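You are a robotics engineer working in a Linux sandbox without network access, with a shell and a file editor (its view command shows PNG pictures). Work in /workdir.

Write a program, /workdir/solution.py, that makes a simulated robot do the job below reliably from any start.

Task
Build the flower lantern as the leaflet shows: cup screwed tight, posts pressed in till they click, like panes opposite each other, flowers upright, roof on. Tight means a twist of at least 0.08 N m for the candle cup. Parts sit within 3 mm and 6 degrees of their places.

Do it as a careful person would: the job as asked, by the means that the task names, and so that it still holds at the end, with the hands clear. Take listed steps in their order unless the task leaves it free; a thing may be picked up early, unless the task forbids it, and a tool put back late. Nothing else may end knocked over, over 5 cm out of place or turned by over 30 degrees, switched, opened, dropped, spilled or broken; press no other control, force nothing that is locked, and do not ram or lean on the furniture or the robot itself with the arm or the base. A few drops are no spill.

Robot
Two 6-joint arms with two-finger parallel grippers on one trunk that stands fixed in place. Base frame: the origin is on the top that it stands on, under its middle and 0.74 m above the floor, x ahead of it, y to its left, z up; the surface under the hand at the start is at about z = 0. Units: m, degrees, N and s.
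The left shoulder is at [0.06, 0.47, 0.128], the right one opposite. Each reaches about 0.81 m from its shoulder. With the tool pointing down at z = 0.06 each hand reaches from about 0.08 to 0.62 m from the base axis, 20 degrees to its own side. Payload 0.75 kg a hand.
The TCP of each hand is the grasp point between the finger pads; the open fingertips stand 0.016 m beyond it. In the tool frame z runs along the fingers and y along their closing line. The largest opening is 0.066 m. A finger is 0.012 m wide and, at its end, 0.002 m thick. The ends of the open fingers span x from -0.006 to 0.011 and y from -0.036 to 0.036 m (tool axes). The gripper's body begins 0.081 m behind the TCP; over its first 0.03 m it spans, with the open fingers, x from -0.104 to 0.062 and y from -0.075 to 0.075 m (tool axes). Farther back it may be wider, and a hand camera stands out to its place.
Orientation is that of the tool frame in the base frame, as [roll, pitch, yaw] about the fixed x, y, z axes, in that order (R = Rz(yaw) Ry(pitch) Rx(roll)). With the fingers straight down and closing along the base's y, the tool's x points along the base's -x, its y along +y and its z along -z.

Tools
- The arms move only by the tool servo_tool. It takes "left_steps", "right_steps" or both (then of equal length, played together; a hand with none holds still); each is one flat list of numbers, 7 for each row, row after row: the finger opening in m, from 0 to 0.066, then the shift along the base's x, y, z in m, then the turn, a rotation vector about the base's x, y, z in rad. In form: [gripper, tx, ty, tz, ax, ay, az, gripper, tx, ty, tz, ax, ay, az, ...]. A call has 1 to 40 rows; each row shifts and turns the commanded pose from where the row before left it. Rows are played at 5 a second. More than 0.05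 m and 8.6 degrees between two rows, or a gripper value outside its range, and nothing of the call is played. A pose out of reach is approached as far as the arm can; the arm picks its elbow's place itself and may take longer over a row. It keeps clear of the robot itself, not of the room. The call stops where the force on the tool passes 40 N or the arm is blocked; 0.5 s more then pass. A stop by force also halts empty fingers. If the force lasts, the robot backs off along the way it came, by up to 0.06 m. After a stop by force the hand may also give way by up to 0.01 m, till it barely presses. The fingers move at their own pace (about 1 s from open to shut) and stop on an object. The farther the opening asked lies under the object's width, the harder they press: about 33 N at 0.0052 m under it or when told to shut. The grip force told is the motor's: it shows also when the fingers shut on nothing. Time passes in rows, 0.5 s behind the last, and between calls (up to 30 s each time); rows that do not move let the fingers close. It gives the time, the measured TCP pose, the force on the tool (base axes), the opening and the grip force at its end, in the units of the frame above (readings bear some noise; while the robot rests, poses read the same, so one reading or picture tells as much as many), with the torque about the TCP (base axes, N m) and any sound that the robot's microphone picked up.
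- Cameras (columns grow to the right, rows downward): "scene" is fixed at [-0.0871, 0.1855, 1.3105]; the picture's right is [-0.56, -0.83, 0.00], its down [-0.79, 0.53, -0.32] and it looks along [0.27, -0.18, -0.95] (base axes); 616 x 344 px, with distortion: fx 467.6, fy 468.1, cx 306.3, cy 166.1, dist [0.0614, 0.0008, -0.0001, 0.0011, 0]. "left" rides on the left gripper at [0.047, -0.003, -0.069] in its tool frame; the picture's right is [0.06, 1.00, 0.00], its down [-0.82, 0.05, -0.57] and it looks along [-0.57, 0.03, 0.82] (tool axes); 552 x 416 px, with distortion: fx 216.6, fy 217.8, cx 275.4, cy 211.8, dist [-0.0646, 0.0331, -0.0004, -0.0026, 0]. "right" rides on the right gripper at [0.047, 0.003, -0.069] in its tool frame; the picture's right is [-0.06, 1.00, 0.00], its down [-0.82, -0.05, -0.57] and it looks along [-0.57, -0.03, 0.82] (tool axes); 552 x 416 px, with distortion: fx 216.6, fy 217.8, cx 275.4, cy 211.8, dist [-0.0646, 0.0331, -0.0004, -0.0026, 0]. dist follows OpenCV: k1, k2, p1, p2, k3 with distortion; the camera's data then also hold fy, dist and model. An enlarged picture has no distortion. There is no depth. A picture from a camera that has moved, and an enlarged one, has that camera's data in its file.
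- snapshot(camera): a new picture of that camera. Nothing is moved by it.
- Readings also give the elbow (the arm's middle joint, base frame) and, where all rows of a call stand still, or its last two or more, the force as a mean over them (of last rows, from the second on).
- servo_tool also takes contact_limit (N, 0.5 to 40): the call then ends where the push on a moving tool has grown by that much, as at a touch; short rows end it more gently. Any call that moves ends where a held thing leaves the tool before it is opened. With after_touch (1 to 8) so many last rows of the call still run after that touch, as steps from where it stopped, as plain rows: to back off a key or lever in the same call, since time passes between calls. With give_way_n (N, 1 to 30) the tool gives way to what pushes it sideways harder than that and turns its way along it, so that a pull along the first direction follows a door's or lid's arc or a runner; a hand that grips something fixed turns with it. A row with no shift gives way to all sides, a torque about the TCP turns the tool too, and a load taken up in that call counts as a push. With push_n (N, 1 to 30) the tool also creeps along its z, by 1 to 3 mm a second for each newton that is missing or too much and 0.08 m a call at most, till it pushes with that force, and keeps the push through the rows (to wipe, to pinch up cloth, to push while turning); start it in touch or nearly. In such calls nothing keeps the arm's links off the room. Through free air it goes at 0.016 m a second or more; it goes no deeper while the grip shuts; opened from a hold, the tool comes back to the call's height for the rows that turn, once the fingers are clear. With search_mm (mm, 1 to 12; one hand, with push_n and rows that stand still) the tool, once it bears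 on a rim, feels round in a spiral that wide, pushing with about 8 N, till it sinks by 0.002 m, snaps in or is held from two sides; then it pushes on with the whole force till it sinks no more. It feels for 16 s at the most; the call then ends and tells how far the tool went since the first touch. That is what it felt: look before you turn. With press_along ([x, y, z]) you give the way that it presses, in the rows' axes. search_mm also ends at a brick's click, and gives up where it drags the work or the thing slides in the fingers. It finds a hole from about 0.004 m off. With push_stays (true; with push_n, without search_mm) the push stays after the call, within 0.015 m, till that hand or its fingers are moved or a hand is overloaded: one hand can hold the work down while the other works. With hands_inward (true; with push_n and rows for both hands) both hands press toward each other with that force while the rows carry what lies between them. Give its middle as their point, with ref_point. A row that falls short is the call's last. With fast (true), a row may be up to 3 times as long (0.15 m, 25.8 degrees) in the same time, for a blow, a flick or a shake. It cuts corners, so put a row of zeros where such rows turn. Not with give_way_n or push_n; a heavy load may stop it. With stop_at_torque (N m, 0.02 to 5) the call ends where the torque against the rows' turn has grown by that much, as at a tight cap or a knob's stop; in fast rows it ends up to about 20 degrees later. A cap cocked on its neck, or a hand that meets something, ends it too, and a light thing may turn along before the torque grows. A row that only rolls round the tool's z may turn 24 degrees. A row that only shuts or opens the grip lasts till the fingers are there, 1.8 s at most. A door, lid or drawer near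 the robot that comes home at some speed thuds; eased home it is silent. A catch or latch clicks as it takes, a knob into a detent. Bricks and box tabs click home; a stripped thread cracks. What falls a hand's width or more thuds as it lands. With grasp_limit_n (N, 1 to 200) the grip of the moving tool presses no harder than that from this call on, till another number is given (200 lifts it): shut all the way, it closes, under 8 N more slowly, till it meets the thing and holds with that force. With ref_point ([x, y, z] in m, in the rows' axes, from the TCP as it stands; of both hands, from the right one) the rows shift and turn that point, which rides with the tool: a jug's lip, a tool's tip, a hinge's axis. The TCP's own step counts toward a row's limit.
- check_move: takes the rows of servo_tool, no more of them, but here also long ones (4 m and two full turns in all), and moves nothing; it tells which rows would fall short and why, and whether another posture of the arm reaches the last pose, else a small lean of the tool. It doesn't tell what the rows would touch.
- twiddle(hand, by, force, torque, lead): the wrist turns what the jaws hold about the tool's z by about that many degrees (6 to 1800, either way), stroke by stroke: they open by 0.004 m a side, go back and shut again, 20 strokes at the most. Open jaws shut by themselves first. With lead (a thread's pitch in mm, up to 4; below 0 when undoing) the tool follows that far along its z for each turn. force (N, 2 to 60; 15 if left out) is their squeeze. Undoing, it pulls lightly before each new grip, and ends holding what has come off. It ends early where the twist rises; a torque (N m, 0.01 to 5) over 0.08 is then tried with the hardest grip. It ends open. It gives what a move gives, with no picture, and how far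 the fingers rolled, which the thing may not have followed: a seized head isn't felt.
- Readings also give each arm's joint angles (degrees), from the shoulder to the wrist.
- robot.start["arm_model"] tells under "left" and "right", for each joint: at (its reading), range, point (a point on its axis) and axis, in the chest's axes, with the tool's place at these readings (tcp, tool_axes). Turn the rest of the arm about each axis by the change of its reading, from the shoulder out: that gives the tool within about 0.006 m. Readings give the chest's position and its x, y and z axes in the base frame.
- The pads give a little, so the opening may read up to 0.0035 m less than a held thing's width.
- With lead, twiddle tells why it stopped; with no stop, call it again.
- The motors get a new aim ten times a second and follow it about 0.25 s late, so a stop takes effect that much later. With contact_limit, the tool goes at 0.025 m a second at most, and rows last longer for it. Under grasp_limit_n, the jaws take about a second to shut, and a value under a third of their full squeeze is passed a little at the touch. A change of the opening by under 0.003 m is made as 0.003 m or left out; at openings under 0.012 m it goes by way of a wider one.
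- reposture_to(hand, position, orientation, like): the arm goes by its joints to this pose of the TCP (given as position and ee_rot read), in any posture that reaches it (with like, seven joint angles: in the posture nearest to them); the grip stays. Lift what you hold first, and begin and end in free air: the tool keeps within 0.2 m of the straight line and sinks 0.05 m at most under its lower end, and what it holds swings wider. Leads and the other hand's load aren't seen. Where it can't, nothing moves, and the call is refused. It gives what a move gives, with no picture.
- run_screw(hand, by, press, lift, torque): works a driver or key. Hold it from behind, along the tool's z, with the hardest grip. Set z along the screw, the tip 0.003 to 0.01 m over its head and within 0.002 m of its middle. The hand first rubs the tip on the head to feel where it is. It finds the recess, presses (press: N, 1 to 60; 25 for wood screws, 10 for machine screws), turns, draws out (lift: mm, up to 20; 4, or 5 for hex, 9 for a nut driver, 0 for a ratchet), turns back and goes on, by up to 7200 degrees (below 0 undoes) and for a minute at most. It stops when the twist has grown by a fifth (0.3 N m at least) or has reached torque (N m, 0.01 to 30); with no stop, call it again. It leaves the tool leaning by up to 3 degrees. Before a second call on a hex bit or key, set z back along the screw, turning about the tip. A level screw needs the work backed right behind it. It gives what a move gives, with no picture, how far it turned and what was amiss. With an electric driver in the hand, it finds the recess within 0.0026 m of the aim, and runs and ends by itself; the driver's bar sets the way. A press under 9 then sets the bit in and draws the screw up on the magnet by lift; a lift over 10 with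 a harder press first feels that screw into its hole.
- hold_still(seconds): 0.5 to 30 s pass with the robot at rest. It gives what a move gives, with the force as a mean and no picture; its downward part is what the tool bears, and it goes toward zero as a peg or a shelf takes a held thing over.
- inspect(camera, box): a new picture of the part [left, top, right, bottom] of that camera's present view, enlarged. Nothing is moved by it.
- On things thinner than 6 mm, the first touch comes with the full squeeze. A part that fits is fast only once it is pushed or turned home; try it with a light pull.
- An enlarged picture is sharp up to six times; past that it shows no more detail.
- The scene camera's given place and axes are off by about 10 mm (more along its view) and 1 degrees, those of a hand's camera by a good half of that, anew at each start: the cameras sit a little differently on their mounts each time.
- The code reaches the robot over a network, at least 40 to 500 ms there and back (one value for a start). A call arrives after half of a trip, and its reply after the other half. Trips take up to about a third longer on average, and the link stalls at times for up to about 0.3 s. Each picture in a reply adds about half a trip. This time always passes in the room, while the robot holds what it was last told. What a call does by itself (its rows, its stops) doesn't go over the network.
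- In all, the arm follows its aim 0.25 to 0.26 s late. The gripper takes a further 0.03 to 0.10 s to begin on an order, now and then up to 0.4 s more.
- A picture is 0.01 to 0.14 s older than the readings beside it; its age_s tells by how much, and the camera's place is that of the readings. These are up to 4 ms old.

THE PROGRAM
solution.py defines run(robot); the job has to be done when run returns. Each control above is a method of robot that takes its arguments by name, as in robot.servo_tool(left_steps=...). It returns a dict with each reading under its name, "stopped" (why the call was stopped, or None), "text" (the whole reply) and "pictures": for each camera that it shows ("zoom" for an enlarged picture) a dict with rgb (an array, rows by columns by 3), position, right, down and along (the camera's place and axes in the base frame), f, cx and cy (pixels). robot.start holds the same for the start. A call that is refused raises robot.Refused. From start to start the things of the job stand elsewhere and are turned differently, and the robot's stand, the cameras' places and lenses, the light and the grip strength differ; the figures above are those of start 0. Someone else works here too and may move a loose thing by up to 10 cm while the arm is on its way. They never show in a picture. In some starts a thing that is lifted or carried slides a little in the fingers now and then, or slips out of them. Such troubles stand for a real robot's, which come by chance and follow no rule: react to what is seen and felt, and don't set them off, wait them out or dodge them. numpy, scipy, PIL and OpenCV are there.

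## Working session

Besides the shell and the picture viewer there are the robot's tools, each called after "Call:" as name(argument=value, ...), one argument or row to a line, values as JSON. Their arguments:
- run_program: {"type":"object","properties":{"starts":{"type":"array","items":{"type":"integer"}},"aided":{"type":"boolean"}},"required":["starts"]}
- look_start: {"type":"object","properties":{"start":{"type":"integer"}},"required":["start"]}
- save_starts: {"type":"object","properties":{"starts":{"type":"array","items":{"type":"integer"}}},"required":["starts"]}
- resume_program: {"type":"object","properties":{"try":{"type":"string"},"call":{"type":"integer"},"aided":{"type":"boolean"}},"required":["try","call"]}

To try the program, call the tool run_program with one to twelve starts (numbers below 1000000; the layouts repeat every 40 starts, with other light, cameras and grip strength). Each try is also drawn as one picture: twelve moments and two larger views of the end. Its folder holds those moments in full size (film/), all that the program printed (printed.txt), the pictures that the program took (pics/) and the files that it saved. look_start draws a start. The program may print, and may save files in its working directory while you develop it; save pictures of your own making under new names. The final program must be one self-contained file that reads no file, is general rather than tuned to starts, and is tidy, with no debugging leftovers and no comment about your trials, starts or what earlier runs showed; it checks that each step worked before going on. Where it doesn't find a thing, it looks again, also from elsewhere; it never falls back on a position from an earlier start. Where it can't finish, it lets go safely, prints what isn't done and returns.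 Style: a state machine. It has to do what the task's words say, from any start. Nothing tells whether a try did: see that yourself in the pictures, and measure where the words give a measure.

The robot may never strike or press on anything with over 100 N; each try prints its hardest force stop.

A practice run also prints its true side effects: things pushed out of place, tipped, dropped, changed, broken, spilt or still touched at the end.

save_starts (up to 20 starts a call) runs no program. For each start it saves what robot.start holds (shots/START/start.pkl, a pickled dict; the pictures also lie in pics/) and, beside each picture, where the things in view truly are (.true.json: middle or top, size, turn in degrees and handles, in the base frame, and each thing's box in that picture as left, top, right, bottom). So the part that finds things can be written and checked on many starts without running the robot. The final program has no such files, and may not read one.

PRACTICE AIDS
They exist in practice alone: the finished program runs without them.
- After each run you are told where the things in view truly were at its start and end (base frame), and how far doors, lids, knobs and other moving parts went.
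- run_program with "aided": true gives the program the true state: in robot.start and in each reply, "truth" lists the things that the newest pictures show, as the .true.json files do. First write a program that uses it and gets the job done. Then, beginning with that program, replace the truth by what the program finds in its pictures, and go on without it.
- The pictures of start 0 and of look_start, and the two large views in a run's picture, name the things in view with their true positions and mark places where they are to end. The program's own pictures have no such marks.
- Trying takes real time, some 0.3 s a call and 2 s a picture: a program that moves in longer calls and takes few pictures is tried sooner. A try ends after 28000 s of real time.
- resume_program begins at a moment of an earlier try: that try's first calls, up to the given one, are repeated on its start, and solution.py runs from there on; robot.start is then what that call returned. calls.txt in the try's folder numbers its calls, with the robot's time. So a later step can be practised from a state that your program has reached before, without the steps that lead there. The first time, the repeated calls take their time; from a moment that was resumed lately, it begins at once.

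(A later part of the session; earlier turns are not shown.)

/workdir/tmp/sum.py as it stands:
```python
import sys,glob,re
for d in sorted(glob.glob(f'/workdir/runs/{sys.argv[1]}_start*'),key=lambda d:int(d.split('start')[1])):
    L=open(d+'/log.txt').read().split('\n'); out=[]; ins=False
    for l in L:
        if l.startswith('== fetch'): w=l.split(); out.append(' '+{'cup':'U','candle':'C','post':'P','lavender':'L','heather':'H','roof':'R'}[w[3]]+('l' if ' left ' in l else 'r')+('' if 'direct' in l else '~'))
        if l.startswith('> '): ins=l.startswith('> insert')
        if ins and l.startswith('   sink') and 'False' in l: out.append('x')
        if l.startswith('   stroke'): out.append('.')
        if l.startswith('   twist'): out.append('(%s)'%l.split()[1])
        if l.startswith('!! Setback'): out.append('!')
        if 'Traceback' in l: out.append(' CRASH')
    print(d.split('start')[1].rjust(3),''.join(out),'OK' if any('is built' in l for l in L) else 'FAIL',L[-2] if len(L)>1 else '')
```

Call:
run_program(
  starts=[0,2,4,6,9,12,14,16,21,22,28,38],
)

```text
start 0: the program ran to its end; ended at 1280 s after 819 calls; force stops 0; side effects: none; picture: runs/020_start0/film.png
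truly, at the start (base frame, m): lantern plinth middle [0.296, -0.027, 0.025], turned -101.0 degrees; beeswax candle middle [0.144, 0.207, 0.019], turned 78.0 degrees; lavender pane middle [0.325, -0.19, 0.067], turned -101.0 degrees; heather pane middle [0.301, -0.313, 0.067], turned -101.0 degrees; heather pane middle [0.207, -0.167, 0.067], turned -101.0 degrees; lavender pane middle [0.183, -0.289, 0.067], turned -101.0 degrees; lantern roof middle [0.386, 0.139, 0.04], turned -101.0 degrees; candle cup middle [0.448, 0.311, 0.014], turned 148.0 degrees; grooved post middle [0.273, 0.289, 0.081], turned -101.0 degrees; grooved post middle [0.332, 0.277, 0.081], turned -101.0 degrees; grooved post middle [0.39, 0.266, 0.081], turned -101.0 degrees; grooved post middle [0.449, 0.254, 0.081], turned -101.0 degrees; flower lantern work board middle [0.296, -0.027, 0.014], turned -101.0 degrees; purple square bead middle [0.303, 0.45, 0.024], turned -42.0 degrees; flower lantern leaflet middle [0.622, 0.011, 0.133], turned -90.0 degrees; pink fluted bead middle [0.433, 0.45, 0.023], turned -90.0 degrees
truly, at the end (base frame, m): lantern plinth middle [0.298, -0.028, 0.025], turned -101.0 degrees; beeswax candle middle [0.297, -0.028, 0.075], turned 158.0 degrees; lavender pane middle [0.344, -0.038, 0.087], turned -101.0 degrees; heather pane middle [0.288, -0.075, 0.087], turned -11.0 degrees; heather pane middle [0.307, 0.019, 0.087], turned -11.0 degrees; lavender pane middle [0.25, -0.019, 0.087], turned -101.0 degrees; lantern roof middle [0.298, -0.028, 0.175], turned -101.0 degrees; grooved post middle [0.241, -0.066, 0.089], turned -102.0 degrees; grooved post middle [0.354, 0.01, 0.089], turned -101.0 degrees; grooved post middle [0.26, 0.029, 0.089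], turned -101.0 degrees; grooved post middle [0.335, -0.085, 0.089], turned -101.0 degrees; purple square bead middle [0.303, 0.45, 0.024], turned -42.0 degrees; green ball bead middle [0.293, 0.55, 0.029], turned -90.0 degrees; pink fluted bead middle [0.433, 0.45, 0.023], turned -90.0 degrees; blue cone bead middle [0.433, 0.55, 0.025], turned -90.0 degrees
The cup is in place.
The candle is in place.
The post is in place.
The post is in place.
The post is in place.
The post is in place.
The lavender pane is in place.
The lavender pane is in place.
The heather pane is in place.
The heather pane is in place.
The roof is in place.
The lantern is built.

start 2: the program ran to its end; ended at 1474 s after 954 calls; force stops 0; side effects: none; picture: runs/020_start2/film.png
truly, at the start (base frame, m): lantern plinth middle [0.335, -0.04, 0.025], turned -82.0 degrees; beeswax candle middle [0.496, 0.288, 0.019], turned 94.0 degrees; lavender pane middle [0.415, -0.186, 0.067], turned -82.0 degrees; heather pane middle [0.431, -0.31, 0.067], turned -82.0 degrees; heather pane middle [0.296, -0.202, 0.067], turned -82.0 degrees; lavender pane middle [0.313, -0.326, 0.067], turned -82.0 degrees; lantern roof middle [0.361, 0.115, 0.04], turned 100.0 degrees; candle cup middle [0.136, 0.266, 0.014], turned -107.0 degrees; grooved post middle [0.211, 0.251, 0.081], turned -82.0 degrees; grooved post middle [0.27, 0.259, 0.081], turned -82.0 degrees; grooved post middle [0.33, 0.267, 0.081], turned -82.0 degrees; grooved post middle [0.389, 0.274, 0.081], turned -82.0 degrees; flower lantern work board middle [0.335, -0.04, 0.014], turned -82.0 degrees; purple square bead middle [0.303, 0.4, 0.024], turned -42.0 degrees; pink fluted bead middle [0.433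, 0.4, 0.023], turned -90.0 degrees; flower lantern leaflet middle [0.632, -0.05, 0.133], turned -90.0 degrees
truly, at the end (base frame, m): lantern plinth middle [0.338, -0.036, 0.025], turned -83.0 degrees; beeswax candle middle [0.337, -0.036, 0.075], turned 23.0 degrees; lavender pane middle [0.385, -0.031, 0.087], turned -83.0 degrees; heather pane middle [0.331, 0.011, 0.087], turned 7.0 degrees; heather pane middle [0.343, -0.084, 0.087], turned 7.0 degrees; lavender pane middle [0.29, -0.042, 0.087], turned -83.0 degrees; lantern roof middle [0.338, -0.036, 0.175], turned 97.0 degrees; grooved post middle [0.296, -0.09, 0.089], turned -83.0 degrees; grooved post middle [0.391, -0.078, 0.089], turned -83.0 degrees; grooved post middle [0.379, 0.017, 0.089], turned -83.0 degrees; grooved post middle [0.284, 0.005, 0.089], turned -83.0 degrees; purple square bead middle [0.303, 0.4, 0.024], turned -42.0 degrees; green ball bead middle [0.293, 0.5, 0.029], turned -90.0 degrees; pink fluted bead middle [0.433, 0.4, 0.023], turned -90.0 degrees; blue cone bead middle [0.433, 0.5, 0.025], turned -90.0 degrees; candle dish middle [0.363, 0.63, 0.026], turned -90.0 degrees
The cup is in place.
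The candle is in place.
The post is in place.
The post is in place.
The post is in place.
The post is in place.
The lavender pane is in place.
Setback in "check": the lavender pane is not home
Setback in "check": the lavender pane is not home
Setback in "check": the lavender pane is not home
The lavender pane is in place.
The heather pane is in place.
The heather pane is in place.
The roof is in place.
The lantern is built.

start 4: the program ran to its end; ended at 1464 s after 899 calls; force stops 0; side effects: none; picture: runs/020_start4/film.png
truly, at the start (base frame, m): lantern plinth middle [0.351, 0.041, 0.025], turned -92.0 degrees; beeswax candle middle [0.359, 0.446, 0.019], turned -2.0 degrees; lavender pane middle [0.405, -0.116, 0.067], turned -92.0 degrees; heather pane middle [0.401, -0.24, 0.067], turned -92.0 degrees; heather pane middle [0.286, -0.112, 0.067], turned -92.0 degrees; lavender pane middle [0.281, -0.237, 0.067], turned -92.0 degrees; lantern roof middle [0.411, 0.219, 0.04], turned -92.0 degrees; candle cup middle [0.236, 0.211, 0.024], turned 119.0 degrees; grooved post middle [0.276, 0.349, 0.081], turned -92.0 degrees; grooved post middle [0.335, 0.347, 0.081], turned -92.0 degrees; grooved post middle [0.395, 0.345, 0.081], turned -92.0 degrees; grooved post middle [0.455, 0.343, 0.081], turned -92.0 degrees; flower lantern work board middle [0.351, 0.041, 0.014], turned -92.0 degrees; flower lantern leaflet middle [0.626, 0.086, 0.133], turned -92.0 degrees; purple square bead middle [0.303, 0.55, 0.024], turned -42.0 degrees; pink fluted bead middle [0.433, 0.55, 0.023], turned -90.0 degrees
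truly, at the end (base frame, m): lantern plinth middle [0.354, 0.037, 0.025], turned -92.0 degrees; beeswax candle middle [0.354, 0.037, 0.075], turned -175.0 degrees; lavender pane middle [0.306, 0.038, 0.087], turned -92.0 degrees; heather pane middle [0.353, -0.011, 0.087], turned 178.0 degrees; heather pane middle [0.356, 0.085, 0.087], turned -2.0 degrees; lavender pane middle [0.402, 0.036, 0.087], turned -92.0 degrees; lantern roof middle [0.354, 0.036, 0.175], turned -92.0 degrees; candle cup middle [0.354, 0.037, 0.044], turned 121.0 degrees; grooved post middle [0.4, -0.013, 0.089], turned -93.0 degrees; grooved post middle [0.304, -0.009, 0.089], turned -92.0 degrees; grooved post middle [0.403, 0.083, 0.089], turned -93.0 degrees; grooved post middle [0.307, 0.087, 0.089], turned -92.0 degrees; purple square bead middle [0.303, 0.55, 0.024], turned -42.0 degrees; pink fluted bead middle [0.433, 0.55, 0.023], turned -90.0 degrees; green ball bead middle [0.293, 0.65, 0.029], turned -90.0 degrees; blue cone bead middle [0.433, 0.65, 0.025], turned -90.0 degrees
The cup is in place.
The candle is in place.
The post is in place.
The post is in place.
The post is in place.
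The post is in place.
The lavender pane is in place.
The lavender pane is in place.
The heather pane is in place.
The heather pane is in place.
The roof is in place.
The lantern is built.

start 6: the program ran to its end; ended at 1681 s after 1058 calls; force stops 0; side effects: none; picture: runs/020_start6/film.png
truly, at the start (base frame, m): lantern plinth middle [0.357, -0.102, 0.025], turned -94.0 degrees; beeswax candle middle [0.17, 0.037, 0.019], turned -95.0 degrees; lavender pane middle [0.407, -0.26, 0.067], turned -94.0 degrees; heather pane middle [0.398, -0.385, 0.067], turned -94.0 degrees; heather pane middle [0.287, -0.252, 0.067], turned -94.0 degrees; lavender pane middle [0.279, -0.377, 0.067], turned -94.0 degrees; lantern roof middle [0.424, 0.074, 0.04], turned -94.0 degrees; candle cup middle [0.465, 0.25, 0.014], turned -25.0 degrees; grooved post middle [0.293, 0.208, 0.081], turned -94.0 degrees; grooved post middle [0.353, 0.204, 0.081], turned -94.0 degrees; grooved post middle [0.413, 0.2, 0.081], turned -94.0 degrees; grooved post middle [0.473, 0.196, 0.081], turned -94.0 degrees; flower lantern work board middle [0.357, -0.102, 0.014], turned -94.0 degrees; flower lantern leaflet middle [0.632, -0.1, 0.133], turned -90.0 degrees; purple square bead middle [0.303, 0.35, 0.024], turned -42.0 degrees; pink fluted bead middle [0.433, 0.35, 0.023], turned -90.0 degrees
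truly, at the end (base frame, m): lantern plinth middle [0.36, -0.099, 0.025], turned -94.0 degrees; beeswax candle middle [0.36, -0.1, 0.075], turned 95.0 degrees; lavender pane middle [0.408, -0.102, 0.087], turned -94.0 degrees; heather pane middle [0.363, -0.051, 0.087], turned -4.0 degrees; heather pane middle [0.356, -0.147, 0.087], turned -4.0 degrees; lavender pane middle [0.312, -0.095, 0.087], turned -94.0 degrees; lantern roof middle [0.359, -0.099, 0.175], turned -94.0 degrees; grooved post middle [0.404, -0.151, 0.089], turned 176.0 degrees; grooved post middle [0.411, -0.055, 0.089], turned -94.0 degrees; grooved post middle [0.316, -0.048, 0.089], turned -95.0 degrees; grooved post middle [0.308, -0.143, 0.089], turned -94.0 degrees; green ball bead middle [0.293, 0.45, 0.029], turned -90.0 degrees; purple square bead middle [0.303, 0.35, 0.024], turned -42.0 degrees; pink fluted bead middle [0.433, 0.35, 0.023], turned -90.0 degrees; candle dish middle [0.363, 0.58, 0.026], turned -90.0 degrees; stacking candle work board middle [0.363, 0.58, 0.017], turned -90.0 degrees
The cup is in place.
The candle is in place.
The post is in place.
The post is in place.
Setback in "insert": the post does not go into its place
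The post is in place.
The post is in place.
Setback in "check": the lavender pane is not home
The lavender pane is in place.
The lavender pane is in place.
The heather pane is in place.
The heather pane is in place.
The roof is in place.
The lantern is built.

start 9: the program ran to its end; ended at 1972 s after 1039 calls; force stops 0; side effects: none; picture: runs/020_start9/film.png
truly, at the start (base frame, m): lantern plinth middle [0.316, -0.117, 0.025], turned -90.0 degrees; beeswax candle middle [0.113, 0.03, 0.019], turned -89.0 degrees; lavender pane middle [0.377, -0.272, 0.067], turned -90.0 degrees; heather pane middle [0.378, -0.397, 0.067], turned -90.0 degrees; heather pane middle [0.257, -0.272, 0.067], turned -90.0 degrees; lavender pane middle [0.258, -0.397, 0.067], turned -90.0 degrees; lantern roof middle [0.365, 0.071, 0.04], turned 47.0 degrees; candle cup middle [0.138, 0.193, 0.013], turned 105.0 degrees; grooved post middle [0.23, 0.187, 0.081], turned -90.0 degrees; grooved post middle [0.29, 0.188, 0.081], turned -90.0 degrees; grooved post middle [0.35, 0.188, 0.081], turned -90.0 degrees; grooved post middle [0.41, 0.188, 0.081], turned -90.0 degrees; flower lantern work board middle [0.316, -0.117, 0.014], turned -90.0 degrees; pink fluted bead middle [0.383, 0.35, 0.023], turned -90.0 degrees; flower lantern leaflet middle [0.582, -0.1, 0.133], turned -90.0 degrees; purple square bead middle [0.253, 0.35, 0.024], turned -42.0 degrees
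truly, at the end (base frame, m): lantern plinth middle [0.317, -0.115, 0.025], turned -91.0 degrees; lavender pane middle [0.365, -0.115, 0.087], turned -91.0 degrees; heather pane middle [0.317, -0.067, 0.087], turned -1.0 degrees; heather pane middle [0.317, -0.163, 0.087], turned -1.0 degrees; lavender pane middle [0.269, -0.115, 0.087], turned -91.0 degrees; lantern roof middle [0.317, -0.115, 0.175], turned 89.0 degrees; grooved post middle [0.364, -0.164, 0.089], turned -89.0 degrees; grooved post middle [0.268, -0.163, 0.089], turned -91.0 degrees; grooved post middle [0.365, -0.068, 0.089], turned -91.0 degrees; grooved post middle [0.269, -0.067, 0.089], turned -91.0 degrees; purple square bead middle [0.253, 0.35, 0.024], turned -42.0 degrees; green ball bead middle [0.243, 0.45, 0.029], turned -90.0 degrees; pink fluted bead middle [0.383, 0.35, 0.023], turned -90.0 degrees; blue cone bead middle [0.383, 0.45, 0.025], turned -90.0 degrees; candle dish middle [0.313, 0.58, 0.026], turned -90.0 degrees; stacking candle work board middle [0.313, 0.58, 0.017], turned -90.0 degrees
The cup is in place.
The candle is in place.
The post is in place.
The post is in place.
The post is in place.
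The post is in place.
Setback in "check": the lavender pane is not home
Setback in "insert": the lavender pane is not seen in the hand
The lavender pane is in place.
The lavender pane is in place.
The heather pane is in place.
The heather pane is in place.
The roof is in place.
The lantern is built.

start 12: the program ran to its end; ended at 308 s after 146 calls; force stops 0; side effects: none; picture: runs/020_start12/film.png
truly, at the start (base frame, m): lantern plinth middle [0.363, 0.05, 0.025], turned -90.0 degrees; beeswax candle middle [0.57, 0.325, 0.019], turned 81.0 degrees; lavender pane middle [0.423, -0.105, 0.067], turned -90.0 degrees; heather pane middle [0.423, -0.23, 0.067], turned -90.0 degrees; heather pane middle [0.303, -0.105, 0.067], turned -90.0 degrees; lavender pane middle [0.303, -0.23, 0.067], turned -90.0 degrees; lantern roof middle [0.418, 0.23, 0.04], turned -90.0 degrees; candle cup middle [0.184, 0.344, 0.013], turned 29.0 degrees; grooved post middle [0.278, 0.355, 0.081], turned -90.0 degrees; grooved post middle [0.338, 0.355, 0.081], turned -90.0 degrees; grooved post middle [0.398, 0.355, 0.081], turned -90.0 degrees; grooved post middle [0.458, 0.355, 0.081], turned -90.0 degrees; flower lantern work board middle [0.363, 0.05, 0.014], turned -90.0 degrees; flower lantern leaflet middle [0.621, 0.021, 0.133], turned -89.0 degrees; purple square bead middle [0.303, 0.5, 0.024], turned -42.0 degrees; pink fluted bead middle [0.433, 0.5, 0.023], turned -90.0 degrees
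truly, at the end (base frame, m): lantern plinth middle [0.363, 0.05, 0.025], turned -90.0 degrees; beeswax candle middle [0.57, 0.325, 0.019], turned 81.0 degrees; lavender pane middle [0.423, -0.105, 0.067], turned -90.0 degrees; heather pane middle [0.423, -0.23, 0.067], turned -90.0 degrees; heather pane middle [0.303, -0.105, 0.067], turned -90.0 degrees; lavender pane middle [0.303, -0.23, 0.067], turned -90.0 degrees; lantern roof middle [0.418, 0.23, 0.04], turned -90.0 degrees; candle cup middle [0.184, 0.344, 0.013], turned 29.0 degrees; grooved post middle [0.278, 0.355, 0.081], turned -90.0 degrees; grooved post middle [0.338, 0.355, 0.081], turned -90.0 degrees; grooved post middle [0.398, 0.355, 0.081], turned -90.0 degrees; grooved post middle [0.458, 0.355, 0.081], turned -90.0 degrees
Setback in "fetch": the fingers missed the cup
Setback in "search": the left arm finds no free way
Setback in "search": the left arm finds no free way
Setback in "search": the left arm finds no free way
Setback in "search": the left arm finds no free way
Setback in "search": the left arm finds no free way
Setback in "search": the left arm finds no free way
Setback in "search": the left arm finds no free way
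Setback in "search": the left arm finds no free way
Setback in "search": the left arm finds no free way
While giving up: the left arm finds no free way
Not done: cup, candle, post, post, post, post, lavender pane, lavender pane, heather pane, heather pane, roof

start 14: the program ran to its end; ended at 1421 s after 766 calls; force stops 0; side effects: none; picture: runs/020_start14/film.png
truly, at the start (base frame, m): lantern plinth middle [0.373, 0.074, 0.025], turned -89.0 degrees; beeswax candle middle [0.192, 0.3, 0.032], turned -125.0 degrees; lavender pane middle [0.436, -0.08, 0.067], turned -89.0 degrees; heather pane middle [0.438, -0.205, 0.067], turned -89.0 degrees; heather pane middle [0.316, -0.081, 0.067], turned -89.0 degrees; lavender pane middle [0.318, -0.206, 0.067], turned -89.0 degrees; lantern roof middle [0.398, 0.267, 0.04], turned -89.0 degrees; candle cup middle [0.241, 0.435, 0.013], turned -177.0 degrees; grooved post middle [0.283, 0.378, 0.081], turned -89.0 degrees; grooved post middle [0.343, 0.379, 0.081], turned -89.0 degrees; grooved post middle [0.403, 0.38, 0.081], turned -89.0 degrees; grooved post middle [0.463, 0.381, 0.081], turned -89.0 degrees; flower lantern work board middle [0.373, 0.074, 0.014], turned -89.0 degrees; flower lantern leaflet middle [0.632, 0.1, 0.133], turned -90.0 degrees; purple square bead middle [0.303, 0.55, 0.024], turned -42.0 degrees
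truly, at the end (base frame, m): lantern plinth middle [0.375, 0.072, 0.025], turned -89.0 degrees; beeswax candle middle [0.376, 0.071, 0.075], turned -123.0 degrees; lavender pane middle [0.327, 0.071, 0.087], turned -89.0 degrees; heather pane middle [0.376, 0.024, 0.087], turned -179.0 degrees; heather pane middle [0.374, 0.12, 0.087], turned 1.0 degrees; lavender pane middle [0.423, 0.073, 0.087], turned -89.0 degrees; lantern roof middle [0.376, 0.071, 0.175], turned -89.0 degrees; candle cup middle [0.375, 0.072, 0.044], turned 140.0 degrees; grooved post middle [0.328, 0.023, 0.089], turned -90.0 degrees; grooved post middle [0.424, 0.024, 0.089], turned -90.0 degrees; grooved post middle [0.423, 0.12, 0.089], turned -90.0 degrees; grooved post middle [0.327, 0.119, 0.089], turned -90.0 degrees; purple square bead middle [0.303, 0.55, 0.024], turned -42.0 degrees; pink fluted bead middle [0.433, 0.55, 0.023], turned -90.0 degrees; green ball bead middle [0.293, 0.65, 0.029], turned -90.0 degrees; flower lantern work board middle [0.374, 0.074, 0.014], turned -89.0 degrees
The cup is in place.
The candle is in place.
The post is in place.
The post is in place.
The post is in place.
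The post is in place.
The lavender pane is in place.
The lavender pane is in place.
The heather pane is in place.
The heather pane is in place.
The roof is in place.
The lantern is built.

start 16: the program ran to its end; ended at 1345 s after 782 calls; force stops 0; side effects: none; picture: runs/020_start16/film.png
truly, at the start (base frame, m): lantern plinth middle [0.314, -0.061, 0.025], turned -94.0 degrees; beeswax candle middle [0.137, 0.233, 0.019], turned 84.0 degrees; lavender pane middle [0.362, -0.22, 0.067], turned -94.0 degrees; heather pane middle [0.353, -0.345, 0.067], turned -94.0 degrees; heather pane middle [0.243, -0.211, 0.067], turned -94.0 degrees; lavender pane middle [0.233, -0.335, 0.067], turned -94.0 degrees; lantern roof middle [0.294, 0.097, 0.04], turned 9.0 degrees; candle cup middle [0.496, 0.251, 0.014], turned 177.0 degrees; grooved post middle [0.253, 0.25, 0.081], turned -94.0 degrees; grooved post middle [0.313, 0.245, 0.081], turned -94.0 degrees; grooved post middle [0.373, 0.241, 0.081], turned -94.0 degrees; grooved post middle [0.432, 0.236, 0.081], turned -94.0 degrees; flower lantern work board middle [0.314, -0.061, 0.014], turned -94.0 degrees; flower lantern leaflet middle [0.617, -0.024, 0.133], turned -93.0 degrees; purple square bead middle [0.303, 0.4, 0.024], turned -42.0 degrees; pink fluted bead middle [0.433, 0.4, 0.023], turned -90.0 degrees
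truly, at the end (base frame, m): lantern plinth middle [0.315, -0.059, 0.025], turned -95.0 degrees; beeswax candle middle [0.316, -0.059, 0.075], turned 152.0 degrees; lavender pane middle [0.363, -0.064, 0.087], turned -95.0 degrees; heather pane middle [0.319, -0.012, 0.087], turned -5.0 degrees; heather pane middle [0.311, -0.107, 0.087], turned -5.0 degrees; lavender pane middle [0.267, -0.055, 0.087], turned -95.0 degrees; lantern roof middle [0.315, -0.059, 0.175], turned 85.0 degrees; grooved post middle [0.359, -0.111, 0.089], turned -95.0 degrees; grooved post middle [0.263, -0.103, 0.089], turned -95.0 degrees; grooved post middle [0.367, -0.015, 0.089], turned -94.0 degrees; grooved post middle [0.271, -0.008, 0.089], turned -95.0 degrees; purple square bead middle [0.303, 0.4, 0.024], turned -42.0 degrees; green ball bead middle [0.293, 0.5, 0.029], turned -90.0 degrees; pink fluted bead middle [0.433, 0.4, 0.023], turned -90.0 degrees; blue cone bead middle [0.433, 0.5, 0.025], turned -90.0 degrees; candle dish middle [0.363, 0.63, 0.026], turned -90.0 degrees
The cup is in place.
The candle is in place.
The post is in place.
The post is in place.
The post is in place.
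The post is in place.
The lavender pane is in place.
The lavender pane is in place.
The heather pane is in place.
The heather pane is in place.
The roof is in place.
The lantern is built.

start 21: the program ran to its end; ended at 1844 s after 990 calls; force stops 3, the hardest at 48 N; side effects: none; picture: runs/020_start21/film.png
truly, at the start (base frame, m): lantern plinth middle [0.357, 0.11, 0.025], turned -88.0 degrees; beeswax candle middle [0.225, 0.182, 0.043], turned 79.0 degrees; lavender pane middle [0.421, -0.044, 0.067], turned -88.0 degrees; heather pane middle [0.425, -0.169, 0.067], turned -88.0 degrees; heather pane middle [0.302, -0.047, 0.067], turned -88.0 degrees; lavender pane middle [0.305, -0.172, 0.067], turned -88.0 degrees; lantern roof middle [0.427, 0.31, 0.04], turned 74.0 degrees; candle cup middle [0.201, 0.459, 0.018], turned -124.0 degrees; grooved post middle [0.264, 0.412, 0.081], turned -88.0 degrees; grooved post middle [0.324, 0.414, 0.081], turned -88.0 degrees; grooved post middle [0.384, 0.416, 0.081], turned -88.0 degrees; grooved post middle [0.444, 0.417, 0.081], turned -88.0 degrees; purple square bead middle [0.303, 0.55, 0.024], turned -42.0 degrees; pink fluted bead middle [0.433, 0.55, 0.023], turned -90.0 degrees; flower lantern work board middle [0.357, 0.11, 0.014], turned -88.0 degrees; green ball bead middle [0.293, 0.65, 0.029], turned -90.0 degrees
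truly, at the end (base frame, m): lantern plinth middle [0.382, 0.098, 0.025], turned -92.0 degrees; beeswax candle middle [0.382, 0.097, 0.075], turned 75.0 degrees; lavender pane middle [0.43, 0.096, 0.087], turned -92.0 degrees; heather pane middle [0.381, 0.05, 0.087], turned 178.0 degrees; heather pane middle [0.384, 0.146, 0.087], turned -2.0 degrees; lavender pane middle [0.334, 0.1, 0.087], turned -92.0 degrees; lantern roof middle [0.382, 0.098, 0.175], turned 88.0 degrees; candle cup middle [0.382, 0.098, 0.044], turned -144.0 degrees; grooved post middle [0.336, 0.147, 0.089], turned -93.0 degrees; grooved post middle [0.432, 0.144, 0.089], turned -89.0 degrees; grooved post middle [0.333, 0.051, 0.089], turned 177.0 degrees; grooved post middle [0.428, 0.048, 0.089], turned -92.0 degrees; purple square bead middle [0.303, 0.55, 0.024], turned -42.0 degrees; pink fluted bead middle [0.433, 0.55, 0.023], turned -90.0 degrees; green ball bead middle [0.293, 0.65, 0.029], turned -90.0 degrees; flower lantern work board middle [0.382, 0.099, 0.014], turned -92.0 degrees
Setback in "fetch": stopped in row 7 (left hand): the force on the tool passed its limit at 42 N (the readings are from after the stop); the commanded pose is now the measured one
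Setback in "fetch": the post is not where it was
Setback in "fetch": stopped in row 9 (left hand): the force on the tool passed its limit at 40 N (the readings are from after the stop); the commanded pose is now the measured one
Setback in "fetch": the cup is not where it was
Setback in "choose": the cup is not where it was
Setback in "fetch": stopped in row 3 (left hand): the force on the tool passed its limit at 48 N (the readings are from after the stop); the commanded pose is now the measured one
The cup is in place.
The candle is in place.
The post is in place.
The post is in place.
The post is in place.
The post is in place.
The lavender pane is in place.
The lavender pane is in place.
The heather pane is in place.
The heather pane is in place.
The roof is in place.
The lantern is built.

start 22: the program ran to its end; ended at 1678 s after 1001 calls; force stops 0; side effects: none; picture: runs/020_start22/film.png
truly, at the start (base frame, m): lantern plinth middle [0.322, -0.054, 0.025], turned -90.0 degrees; beeswax candle middle [0.126, 0.243, 0.019], turned -90.0 degrees; lavender pane middle [0.382, -0.209, 0.067], turned -90.0 degrees; heather pane middle [0.383, -0.334, 0.067], turned -90.0 degrees; heather pane middle [0.262, -0.21, 0.067], turned -90.0 degrees; lavender pane middle [0.263, -0.335, 0.067], turned -90.0 degrees; lantern roof middle [0.376, 0.126, 0.04], turned -90.0 degrees; candle cup middle [0.133, 0.031, 0.013], turned -61.0 degrees; grooved post middle [0.236, 0.25, 0.081], turned -90.0 degrees; grooved post middle [0.296, 0.251, 0.081], turned -90.0 degrees; grooved post middle [0.356, 0.251, 0.081], turned -90.0 degrees; grooved post middle [0.416, 0.251, 0.081], turned -90.0 degrees; flower lantern work board middle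 [0.322, -0.054, 0.014], turned -90.0 degrees; pink fluted bead middle [0.383, 0.35, 0.023], turned -90.0 degrees; purple square bead middle [0.253, 0.35, 0.024], turned -42.0 degrees; flower lantern leaflet middle [0.579, -0.13, 0.133], turned -90.0 degrees
truly, at the end (base frame, m): lantern plinth middle [0.324, -0.052, 0.025], turned -91.0 degrees; beeswax candle middle [0.325, -0.052, 0.075], turned 41.0 degrees; lavender pane middle [0.372, -0.053, 0.087], turned -91.0 degrees; heather pane middle [0.324, -0.004, 0.087], turned -1.0 degrees; heather pane middle [0.323, -0.1, 0.087], turned -1.0 degrees; lavender pane middle [0.276, -0.052, 0.087], turned -91.0 degrees; lantern roof middle [0.325, -0.052, 0.175], turned -91.0 degrees; grooved post middle [0.371, -0.101, 0.089], turned -91.0 degrees; grooved post middle [0.275, -0.099, 0.089], turned -91.0 degrees; grooved post middle [0.373, -0.005, 0.089], turned -91.0 degrees; grooved post middle [0.277, -0.003, 0.089], turned -91.0 degrees; purple square bead middle [0.253, 0.35, 0.024], turned -42.0 degrees; green ball bead middle [0.243, 0.45, 0.029], turned -90.0 degrees; pink fluted bead middle [0.383, 0.35, 0.023], turned -90.0 degrees; blue cone bead middle [0.383, 0.45, 0.025], turned -90.0 degrees; candle dish middle [0.313, 0.58, 0.026], turned -90.0 degrees
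The cup is in place.
Setback in "check": the wick is not up
The candle is in place.
The post is in place.
The post is in place.
The post is in place.
The post is in place.
Setback in "check": the lavender pane is not home
Setback in "check": the lavender pane is not home
The lavender pane is in place.
The lavender pane is in place.
The heather pane is in place.
The heather pane is in place.
The roof is in place.
The lantern is built.

start 28: the program ran to its end; ended at 1579 s after 905 calls; force stops 0; side effects: none; picture: runs/020_start28/film.png
truly, at the start (base frame, m): lantern plinth middle [0.354, -0.139, 0.025], turned -88.0 degrees; beeswax candle middle [0.141, 0.062, 0.019], turned -84.0 degrees; lavender pane middle [0.42, -0.291, 0.067], turned -88.0 degrees; heather pane middle [0.426, -0.416, 0.067], turned -88.0 degrees; heather pane middle [0.3, -0.296, 0.067], turned -88.0 degrees; lavender pane middle [0.306, -0.421, 0.067], turned -88.0 degrees; lantern roof middle [0.401, 0.043, 0.04], turned -88.0 degrees; candle cup middle [0.269, 0.082, 0.024], turned 11.0 degrees; grooved post middle [0.255, 0.162, 0.081], turned -88.0 degrees; grooved post middle [0.315, 0.165, 0.081], turned -88.0 degrees; grooved post middle [0.375, 0.167, 0.081], turned -88.0 degrees; grooved post middle [0.435, 0.17, 0.081], turned -88.0 degrees; flower lantern work board middle [0.354, -0.139, 0.014], turned -88.0 degrees; purple square bead middle [0.303, 0.35, 0.024], turned -42.0 degrees; pink fluted bead middle [0.433, 0.35, 0.023], turned -90.0 degrees; flower lantern leaflet middle [0.632, -0.1, 0.133], turned -90.0 degrees
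truly, at the end (base frame, m): lantern plinth middle [0.356, -0.136, 0.025], turned -88.0 degrees; beeswax candle middle [0.356, -0.137, 0.075], turned -145.0 degrees; lavender pane middle [0.403, -0.135, 0.087], turned -88.0 degrees; heather pane middle [0.354, -0.088, 0.087], turned 2.0 degrees; heather pane middle [0.357, -0.184, 0.087], turned 2.0 degrees; lavender pane middle [0.308, -0.138, 0.087], turned -88.0 degrees; lantern roof middle [0.356, -0.136, 0.175], turned -88.0 degrees; grooved post middle [0.406, -0.182, 0.089], turned -87.0 degrees; grooved post middle [0.31, -0.186, 0.089], turned -88.0 degrees; grooved post middle [0.402, -0.086, 0.089], turned -90.0 degrees; grooved post middle [0.306, -0.09, 0.089], turned -88.0 degrees; purple square bead middle [0.303, 0.35, 0.024], turned -42.0 degrees; green ball bead middle [0.293, 0.45, 0.029], turned -90.0 degrees; pink fluted bead middle [0.433, 0.35, 0.023], turned -90.0 degrees; blue cone bead middle [0.433, 0.45, 0.025], turned -90.0 degrees; candle dish middle [0.363, 0.58, 0.026], turned -90.0 degrees
Setback in "choose": the cup is not where it was
The cup is in place.
The candle is in place.
The post is in place.
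The post is in place.
The post is in place.
The post is in place.
The lavender pane is in place.
The lavender pane is in place.
The heather pane is in place.
The heather pane is in place.
The roof is in place.
The lantern is built.

start 38: the program ran to its end; ended at 1439 s after 768 calls; force stops 0; side effects: none; picture: runs/020_start38/film.png
truly, at the start (base frame, m): lantern plinth middle [0.313, 0.05, 0.025], turned -90.0 degrees; beeswax candle middle [0.07, 0.171, 0.032], turned -177.0 degrees; lavender pane middle [0.373, -0.105, 0.067], turned -90.0 degrees; heather pane middle [0.373, -0.23, 0.067], turned -90.0 degrees; heather pane middle [0.253, -0.105, 0.067], turned -90.0 degrees; lavender pane middle [0.253, -0.23, 0.067], turned -90.0 degrees; lantern roof middle [0.313, 0.243, 0.04], turned 134.0 degrees; candle cup middle [0.477, 0.31, 0.013], turned 178.0 degrees; grooved post middle [0.228, 0.355, 0.081], turned -90.0 degrees; grooved post middle [0.288, 0.355, 0.081], turned -90.0 degrees; grooved post middle [0.348, 0.355, 0.081], turned -90.0 degrees; grooved post middle [0.408, 0.355, 0.081], turned -90.0 degrees; flower lantern work board middle [0.313, 0.05, 0.014], turned -90.0 degrees; flower lantern leaflet middle [0.581, 0.056, 0.133], turned -89.0 degrees; pink fluted bead middle [0.383, 0.5, 0.023], turned -90.0 degrees; purple square bead middle [0.253, 0.5, 0.024], turned -42.0 degrees
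truly, at the end (base frame, m): lantern plinth middle [0.314, 0.048, 0.025], turned -91.0 degrees; beeswax candle middle [0.314, 0.048, 0.075], turned -148.0 degrees; lavender pane middle [0.266, 0.048, 0.087], turned -90.0 degrees; heather pane middle [0.314, 0.0, 0.087], turned -1.0 degrees; heather pane middle [0.315, 0.096, 0.087], turned 0.0 degrees; lavender pane middle [0.362, 0.047, 0.087], turned -91.0 degrees; lantern roof middle [0.315, 0.048, 0.175], turned 89.0 degrees; candle cup middle [0.314, 0.048, 0.044], turned 146.0 degrees; grooved post middle [0.362, -0.001, 0.089], turned -91.0 degrees; grooved post middle [0.266, 0.0, 0.089], turned -91.0 degrees; grooved post middle [0.362, 0.095, 0.089], turned -91.0 degrees; grooved post middle [0.266, 0.096, 0.089], turned -91.0 degrees; purple square bead middle [0.253, 0.5, 0.024], turned -42.0 degrees; pink fluted bead middle [0.383, 0.5, 0.023], turned -90.0 degrees; green ball bead middle [0.243, 0.6, 0.029], turned -90.0 degrees; blue cone bead middle [0.383, 0.6, 0.025], turned -90.0 degrees
The cup is in place.
The candle is in place.
The post is in place.
The post is in place.
The post is in place.
The post is in place.
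The lavender pane is in place.
The lavender pane is in place.
The heather pane is in place.
The heather pane is in place.
The roof is in place.
The lantern is built.
```

```bash
cd /workdir && python tmp/sum.py 020 && cat runs/020_start12/log.txt | head -60
```

```text
  0  Ul....(0.2) Cl Pl Pl Pl Pl Lr Lrx Hl Hr Rl OK cpu 83 wall 1468
  2  Ul~ Ur....(0.2) Cl Pl Pl Pl Pl Lr Lr! Lr! Lr! Lr Hr Hr Rl OK cpu 102 wall 1632
  4  Ul....(0.24) Cl~ Cl Pl Plxxx Pl Pl Lr Lr Hl Hr Rl OK cpu 105 wall 1629
  6  Ul~ Ur....(0.29) Cr~ Cr Pr Pl Plxxxxx! Plx Lrx! Lr Lr Hr Hr Rr OK cpu 109 wall 1788
  9  Ul~ Ur....(0.21) Cr~ Cr Prx Pl Pl Pl Lr! Lrxx! Lr Hr Hr Rr OK cpu 121 wall 2039
 12  Ul!!!!!!!!!! FAIL cpu 74 wall 354
 14  Ul....(0.21) Cl Pl Pl Pl Pl Lr Lr Hl Hr Rl OK cpu 85 wall 1588
 16  Ul~ Ur....(0.22) Cl Pl Pl Pl Pl Lr Lr Hr Hr Rl OK cpu 90 wall 1520
 21  Ul~! Ul~! Ul~! Ul~!! Ul~! Ul~ Ul....(0.23) Cl Pl Pl Pl Plx Ll Lr Hl Hr Rl OK cpu 135 wall 1882
 22  Ur....(0.2) Cl! Cr Pl Pl Plx Pl Lr! Lr! Lr Lrx Hr Hr Rl OK cpu 91 wall 1792
 28 ! Ul~ Ur....(0.2) Cl~ Cr Pr Prx Pl Pl Lr Lr Hr Hr Rr OK cpu 125 wall 1685
 38  Ul....(0.23) Cl Plx Pl Pl Pl Lr Lr Hl Hr Rl OK cpu 85 wall 1583
> survey #2 t 1.8
survey [348.0, 58.0, 0.0, 0.0, 0.0, 1.0] [7, 7] lhhl
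   found roof #60 [399.45 238.65  11.  ] tilt 0 sup 0.94/523 score 1.40
   found candle #60 [570.85 333.48  17.38] tilt 85 sup 0.99/88 score 1.28
   found cup #60 [163.78 348.12  -1.85] tilt 2 sup 0.86/138 score 1.32
   calib #66 l 1.5/0.3 350/513 pl 0.67 [-0.3, -0.0, 0.1]
   calib #70 l 0.8/0.2 181/188 pl 0.00 [-0.3, -0.0, 0.1]
   found cup #70 [163.47 348.95  -0.72] tilt 1 sup 0.79/837 score 1.15
== fetch #70 cup left direct cost 2.3 tilt 0 short 0
   calib #75 l 0.0/0.0 30/30 pl 0.00 [-0.3, -0.0, 0.1]
   measure cup #75 [-0.1, -0.8, 0.9, -1.6, 1.1, 0.0] sup 0.65 n 432
    #77 servo_tool  [('left hand out of reach, approached as far as the arm can', "row 1 (row 1: the arm would meet the robot's body; short by 0.007 m and 0.0 degrees)")]
    #78 servo_tool  [('left hand out of reach, approached as far as the arm can', "row 1 (row 1: the arm would meet the robot's body; short by 0.01 m and 0.0 degrees)")]
    #79 servo_tool  [('left hand out of reach, approached as far as the arm can', "row 1 (row 1: the arm would meet the robot's body; short by 0.009 m and 0.0 degrees)")]
    #80 servo_tool  [('left hand out of reach, approached as far as the arm can', "row 1 (row 1: the arm would meet the robot's body; short by 0.01 m and 0.0 degrees)")]
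    #81 servo_tool  [('left hand out of reach, approached as far as the arm can', "row 1 (row 1: the arm would meet the robot's body; short by 0.009 m and 0.0 degrees)")]
    #82 servo_tool  [('left hand out of reach, approached as far as the arm can', "row 1 (row 1: the arm would meet the robot's body; short by 0.009 m and 0.0 degrees)")]
    #83 servo_tool  [('left hand out of reach, approached as far as the arm can', "row 1 (row 1: the arm would meet the robot's body; short by 0.008 m and 0.0 degrees)")]
    #84 servo_tool  [('left hand out of reach, approached as far as the arm can', "row 1 (row 1: the arm would meet the robot's body; short by 0.008 m and 0.0 degrees)")]
    #85 servo_tool  [('left hand out of reach, approached as far as the arm can', "row 1 (row 1: the arm would meet the robot's body; short by 0.007 m and 0.0 degrees)")]
    #86 servo_tool  [('left hand out of reach, approached as far as the arm can', "row 1 (row 1: the arm would meet the robot's body; short by 0.01 m and 2.0 degrees)")]
    #87 servo_tool  [('left hand out of reach, approached as far as the arm can', "row 1 (row 1: the arm would meet the robot's body; short by 0.006 m and 0.0 degrees)")]
    #88 servo_tool  [('left hand out of reach, approached as far as the arm can', "row 1 (row 1: the arm would meet the robot's body; short by 0.011 m and 2.0 degrees)")]
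    #89 servo_tool  [('left hand out of reach, approached as far as the arm can', "row 1 (row 1: the arm would meet the robot's body; short by 0.012 m and 1.0 degrees)")]
!! Setback in "fetch": the fingers missed the cup #90
> recover #90 t 189.8
> search #94 t 198.5
   calib #97 l 0.0/0.1 237/283 pl 0.68 [-0.2, -0.2, 0.0]
    #98 servo_tool  [('left hand out of reach, approached as far as the arm can', 'row 5 (row 5: the arm is stretched; short by 0.004 m and 4.0 degrees)')]
   calib #100 l 0.3/0.1 230/280 pl 0.69 [-0.1, -0.2, 0.0]
!! Setback in "search": the left arm finds no free way #101
> recover #101 t 212.4
    #102 servo_tool  [('left hand out of reach, approached as far as the arm can', 'row 1 (row 1: the arm is stretched; short by 0.005 m and 2.0 degrees)')]
> search #105 t 219.9
!! Setback in "search": the left arm finds no free way #106
> recover #106 t 223.3
> search #110 t 229.7
!! Setback in "search": the left arm finds no free way #111
> recover #111 t 233.5
> search #115 t 240.2
!! Setback in "search": the left arm finds no free way #116
> recover #116 t 244.0
> search #120 t 250.8
!! Setback in "search": the left arm finds no free way #121
> recover #121 t 254.6
> search #125 t 261.4
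!! Setback in "search": the left arm finds no free way #126
> recover #126 t 265.2
> search #130 t 271.8
!! Setback in "search": the left arm finds no free way #131
> recover #131 t 275.4
> search #135 t 282.1
!! Setback in "search": the left arm finds no free way #136
> recover #136 t 285.8
> search #140 t 292.6
!! Setback in "search": the left arm finds no free way #141
> give_up #141 t 296.3
!! While giving up: the left arm finds no free way #144
!! Not done: cup, candle, post, post, post, post, lavender pane, lavender pane, heather pane, heather pane, roof #146
cpu 74 wall 354
```

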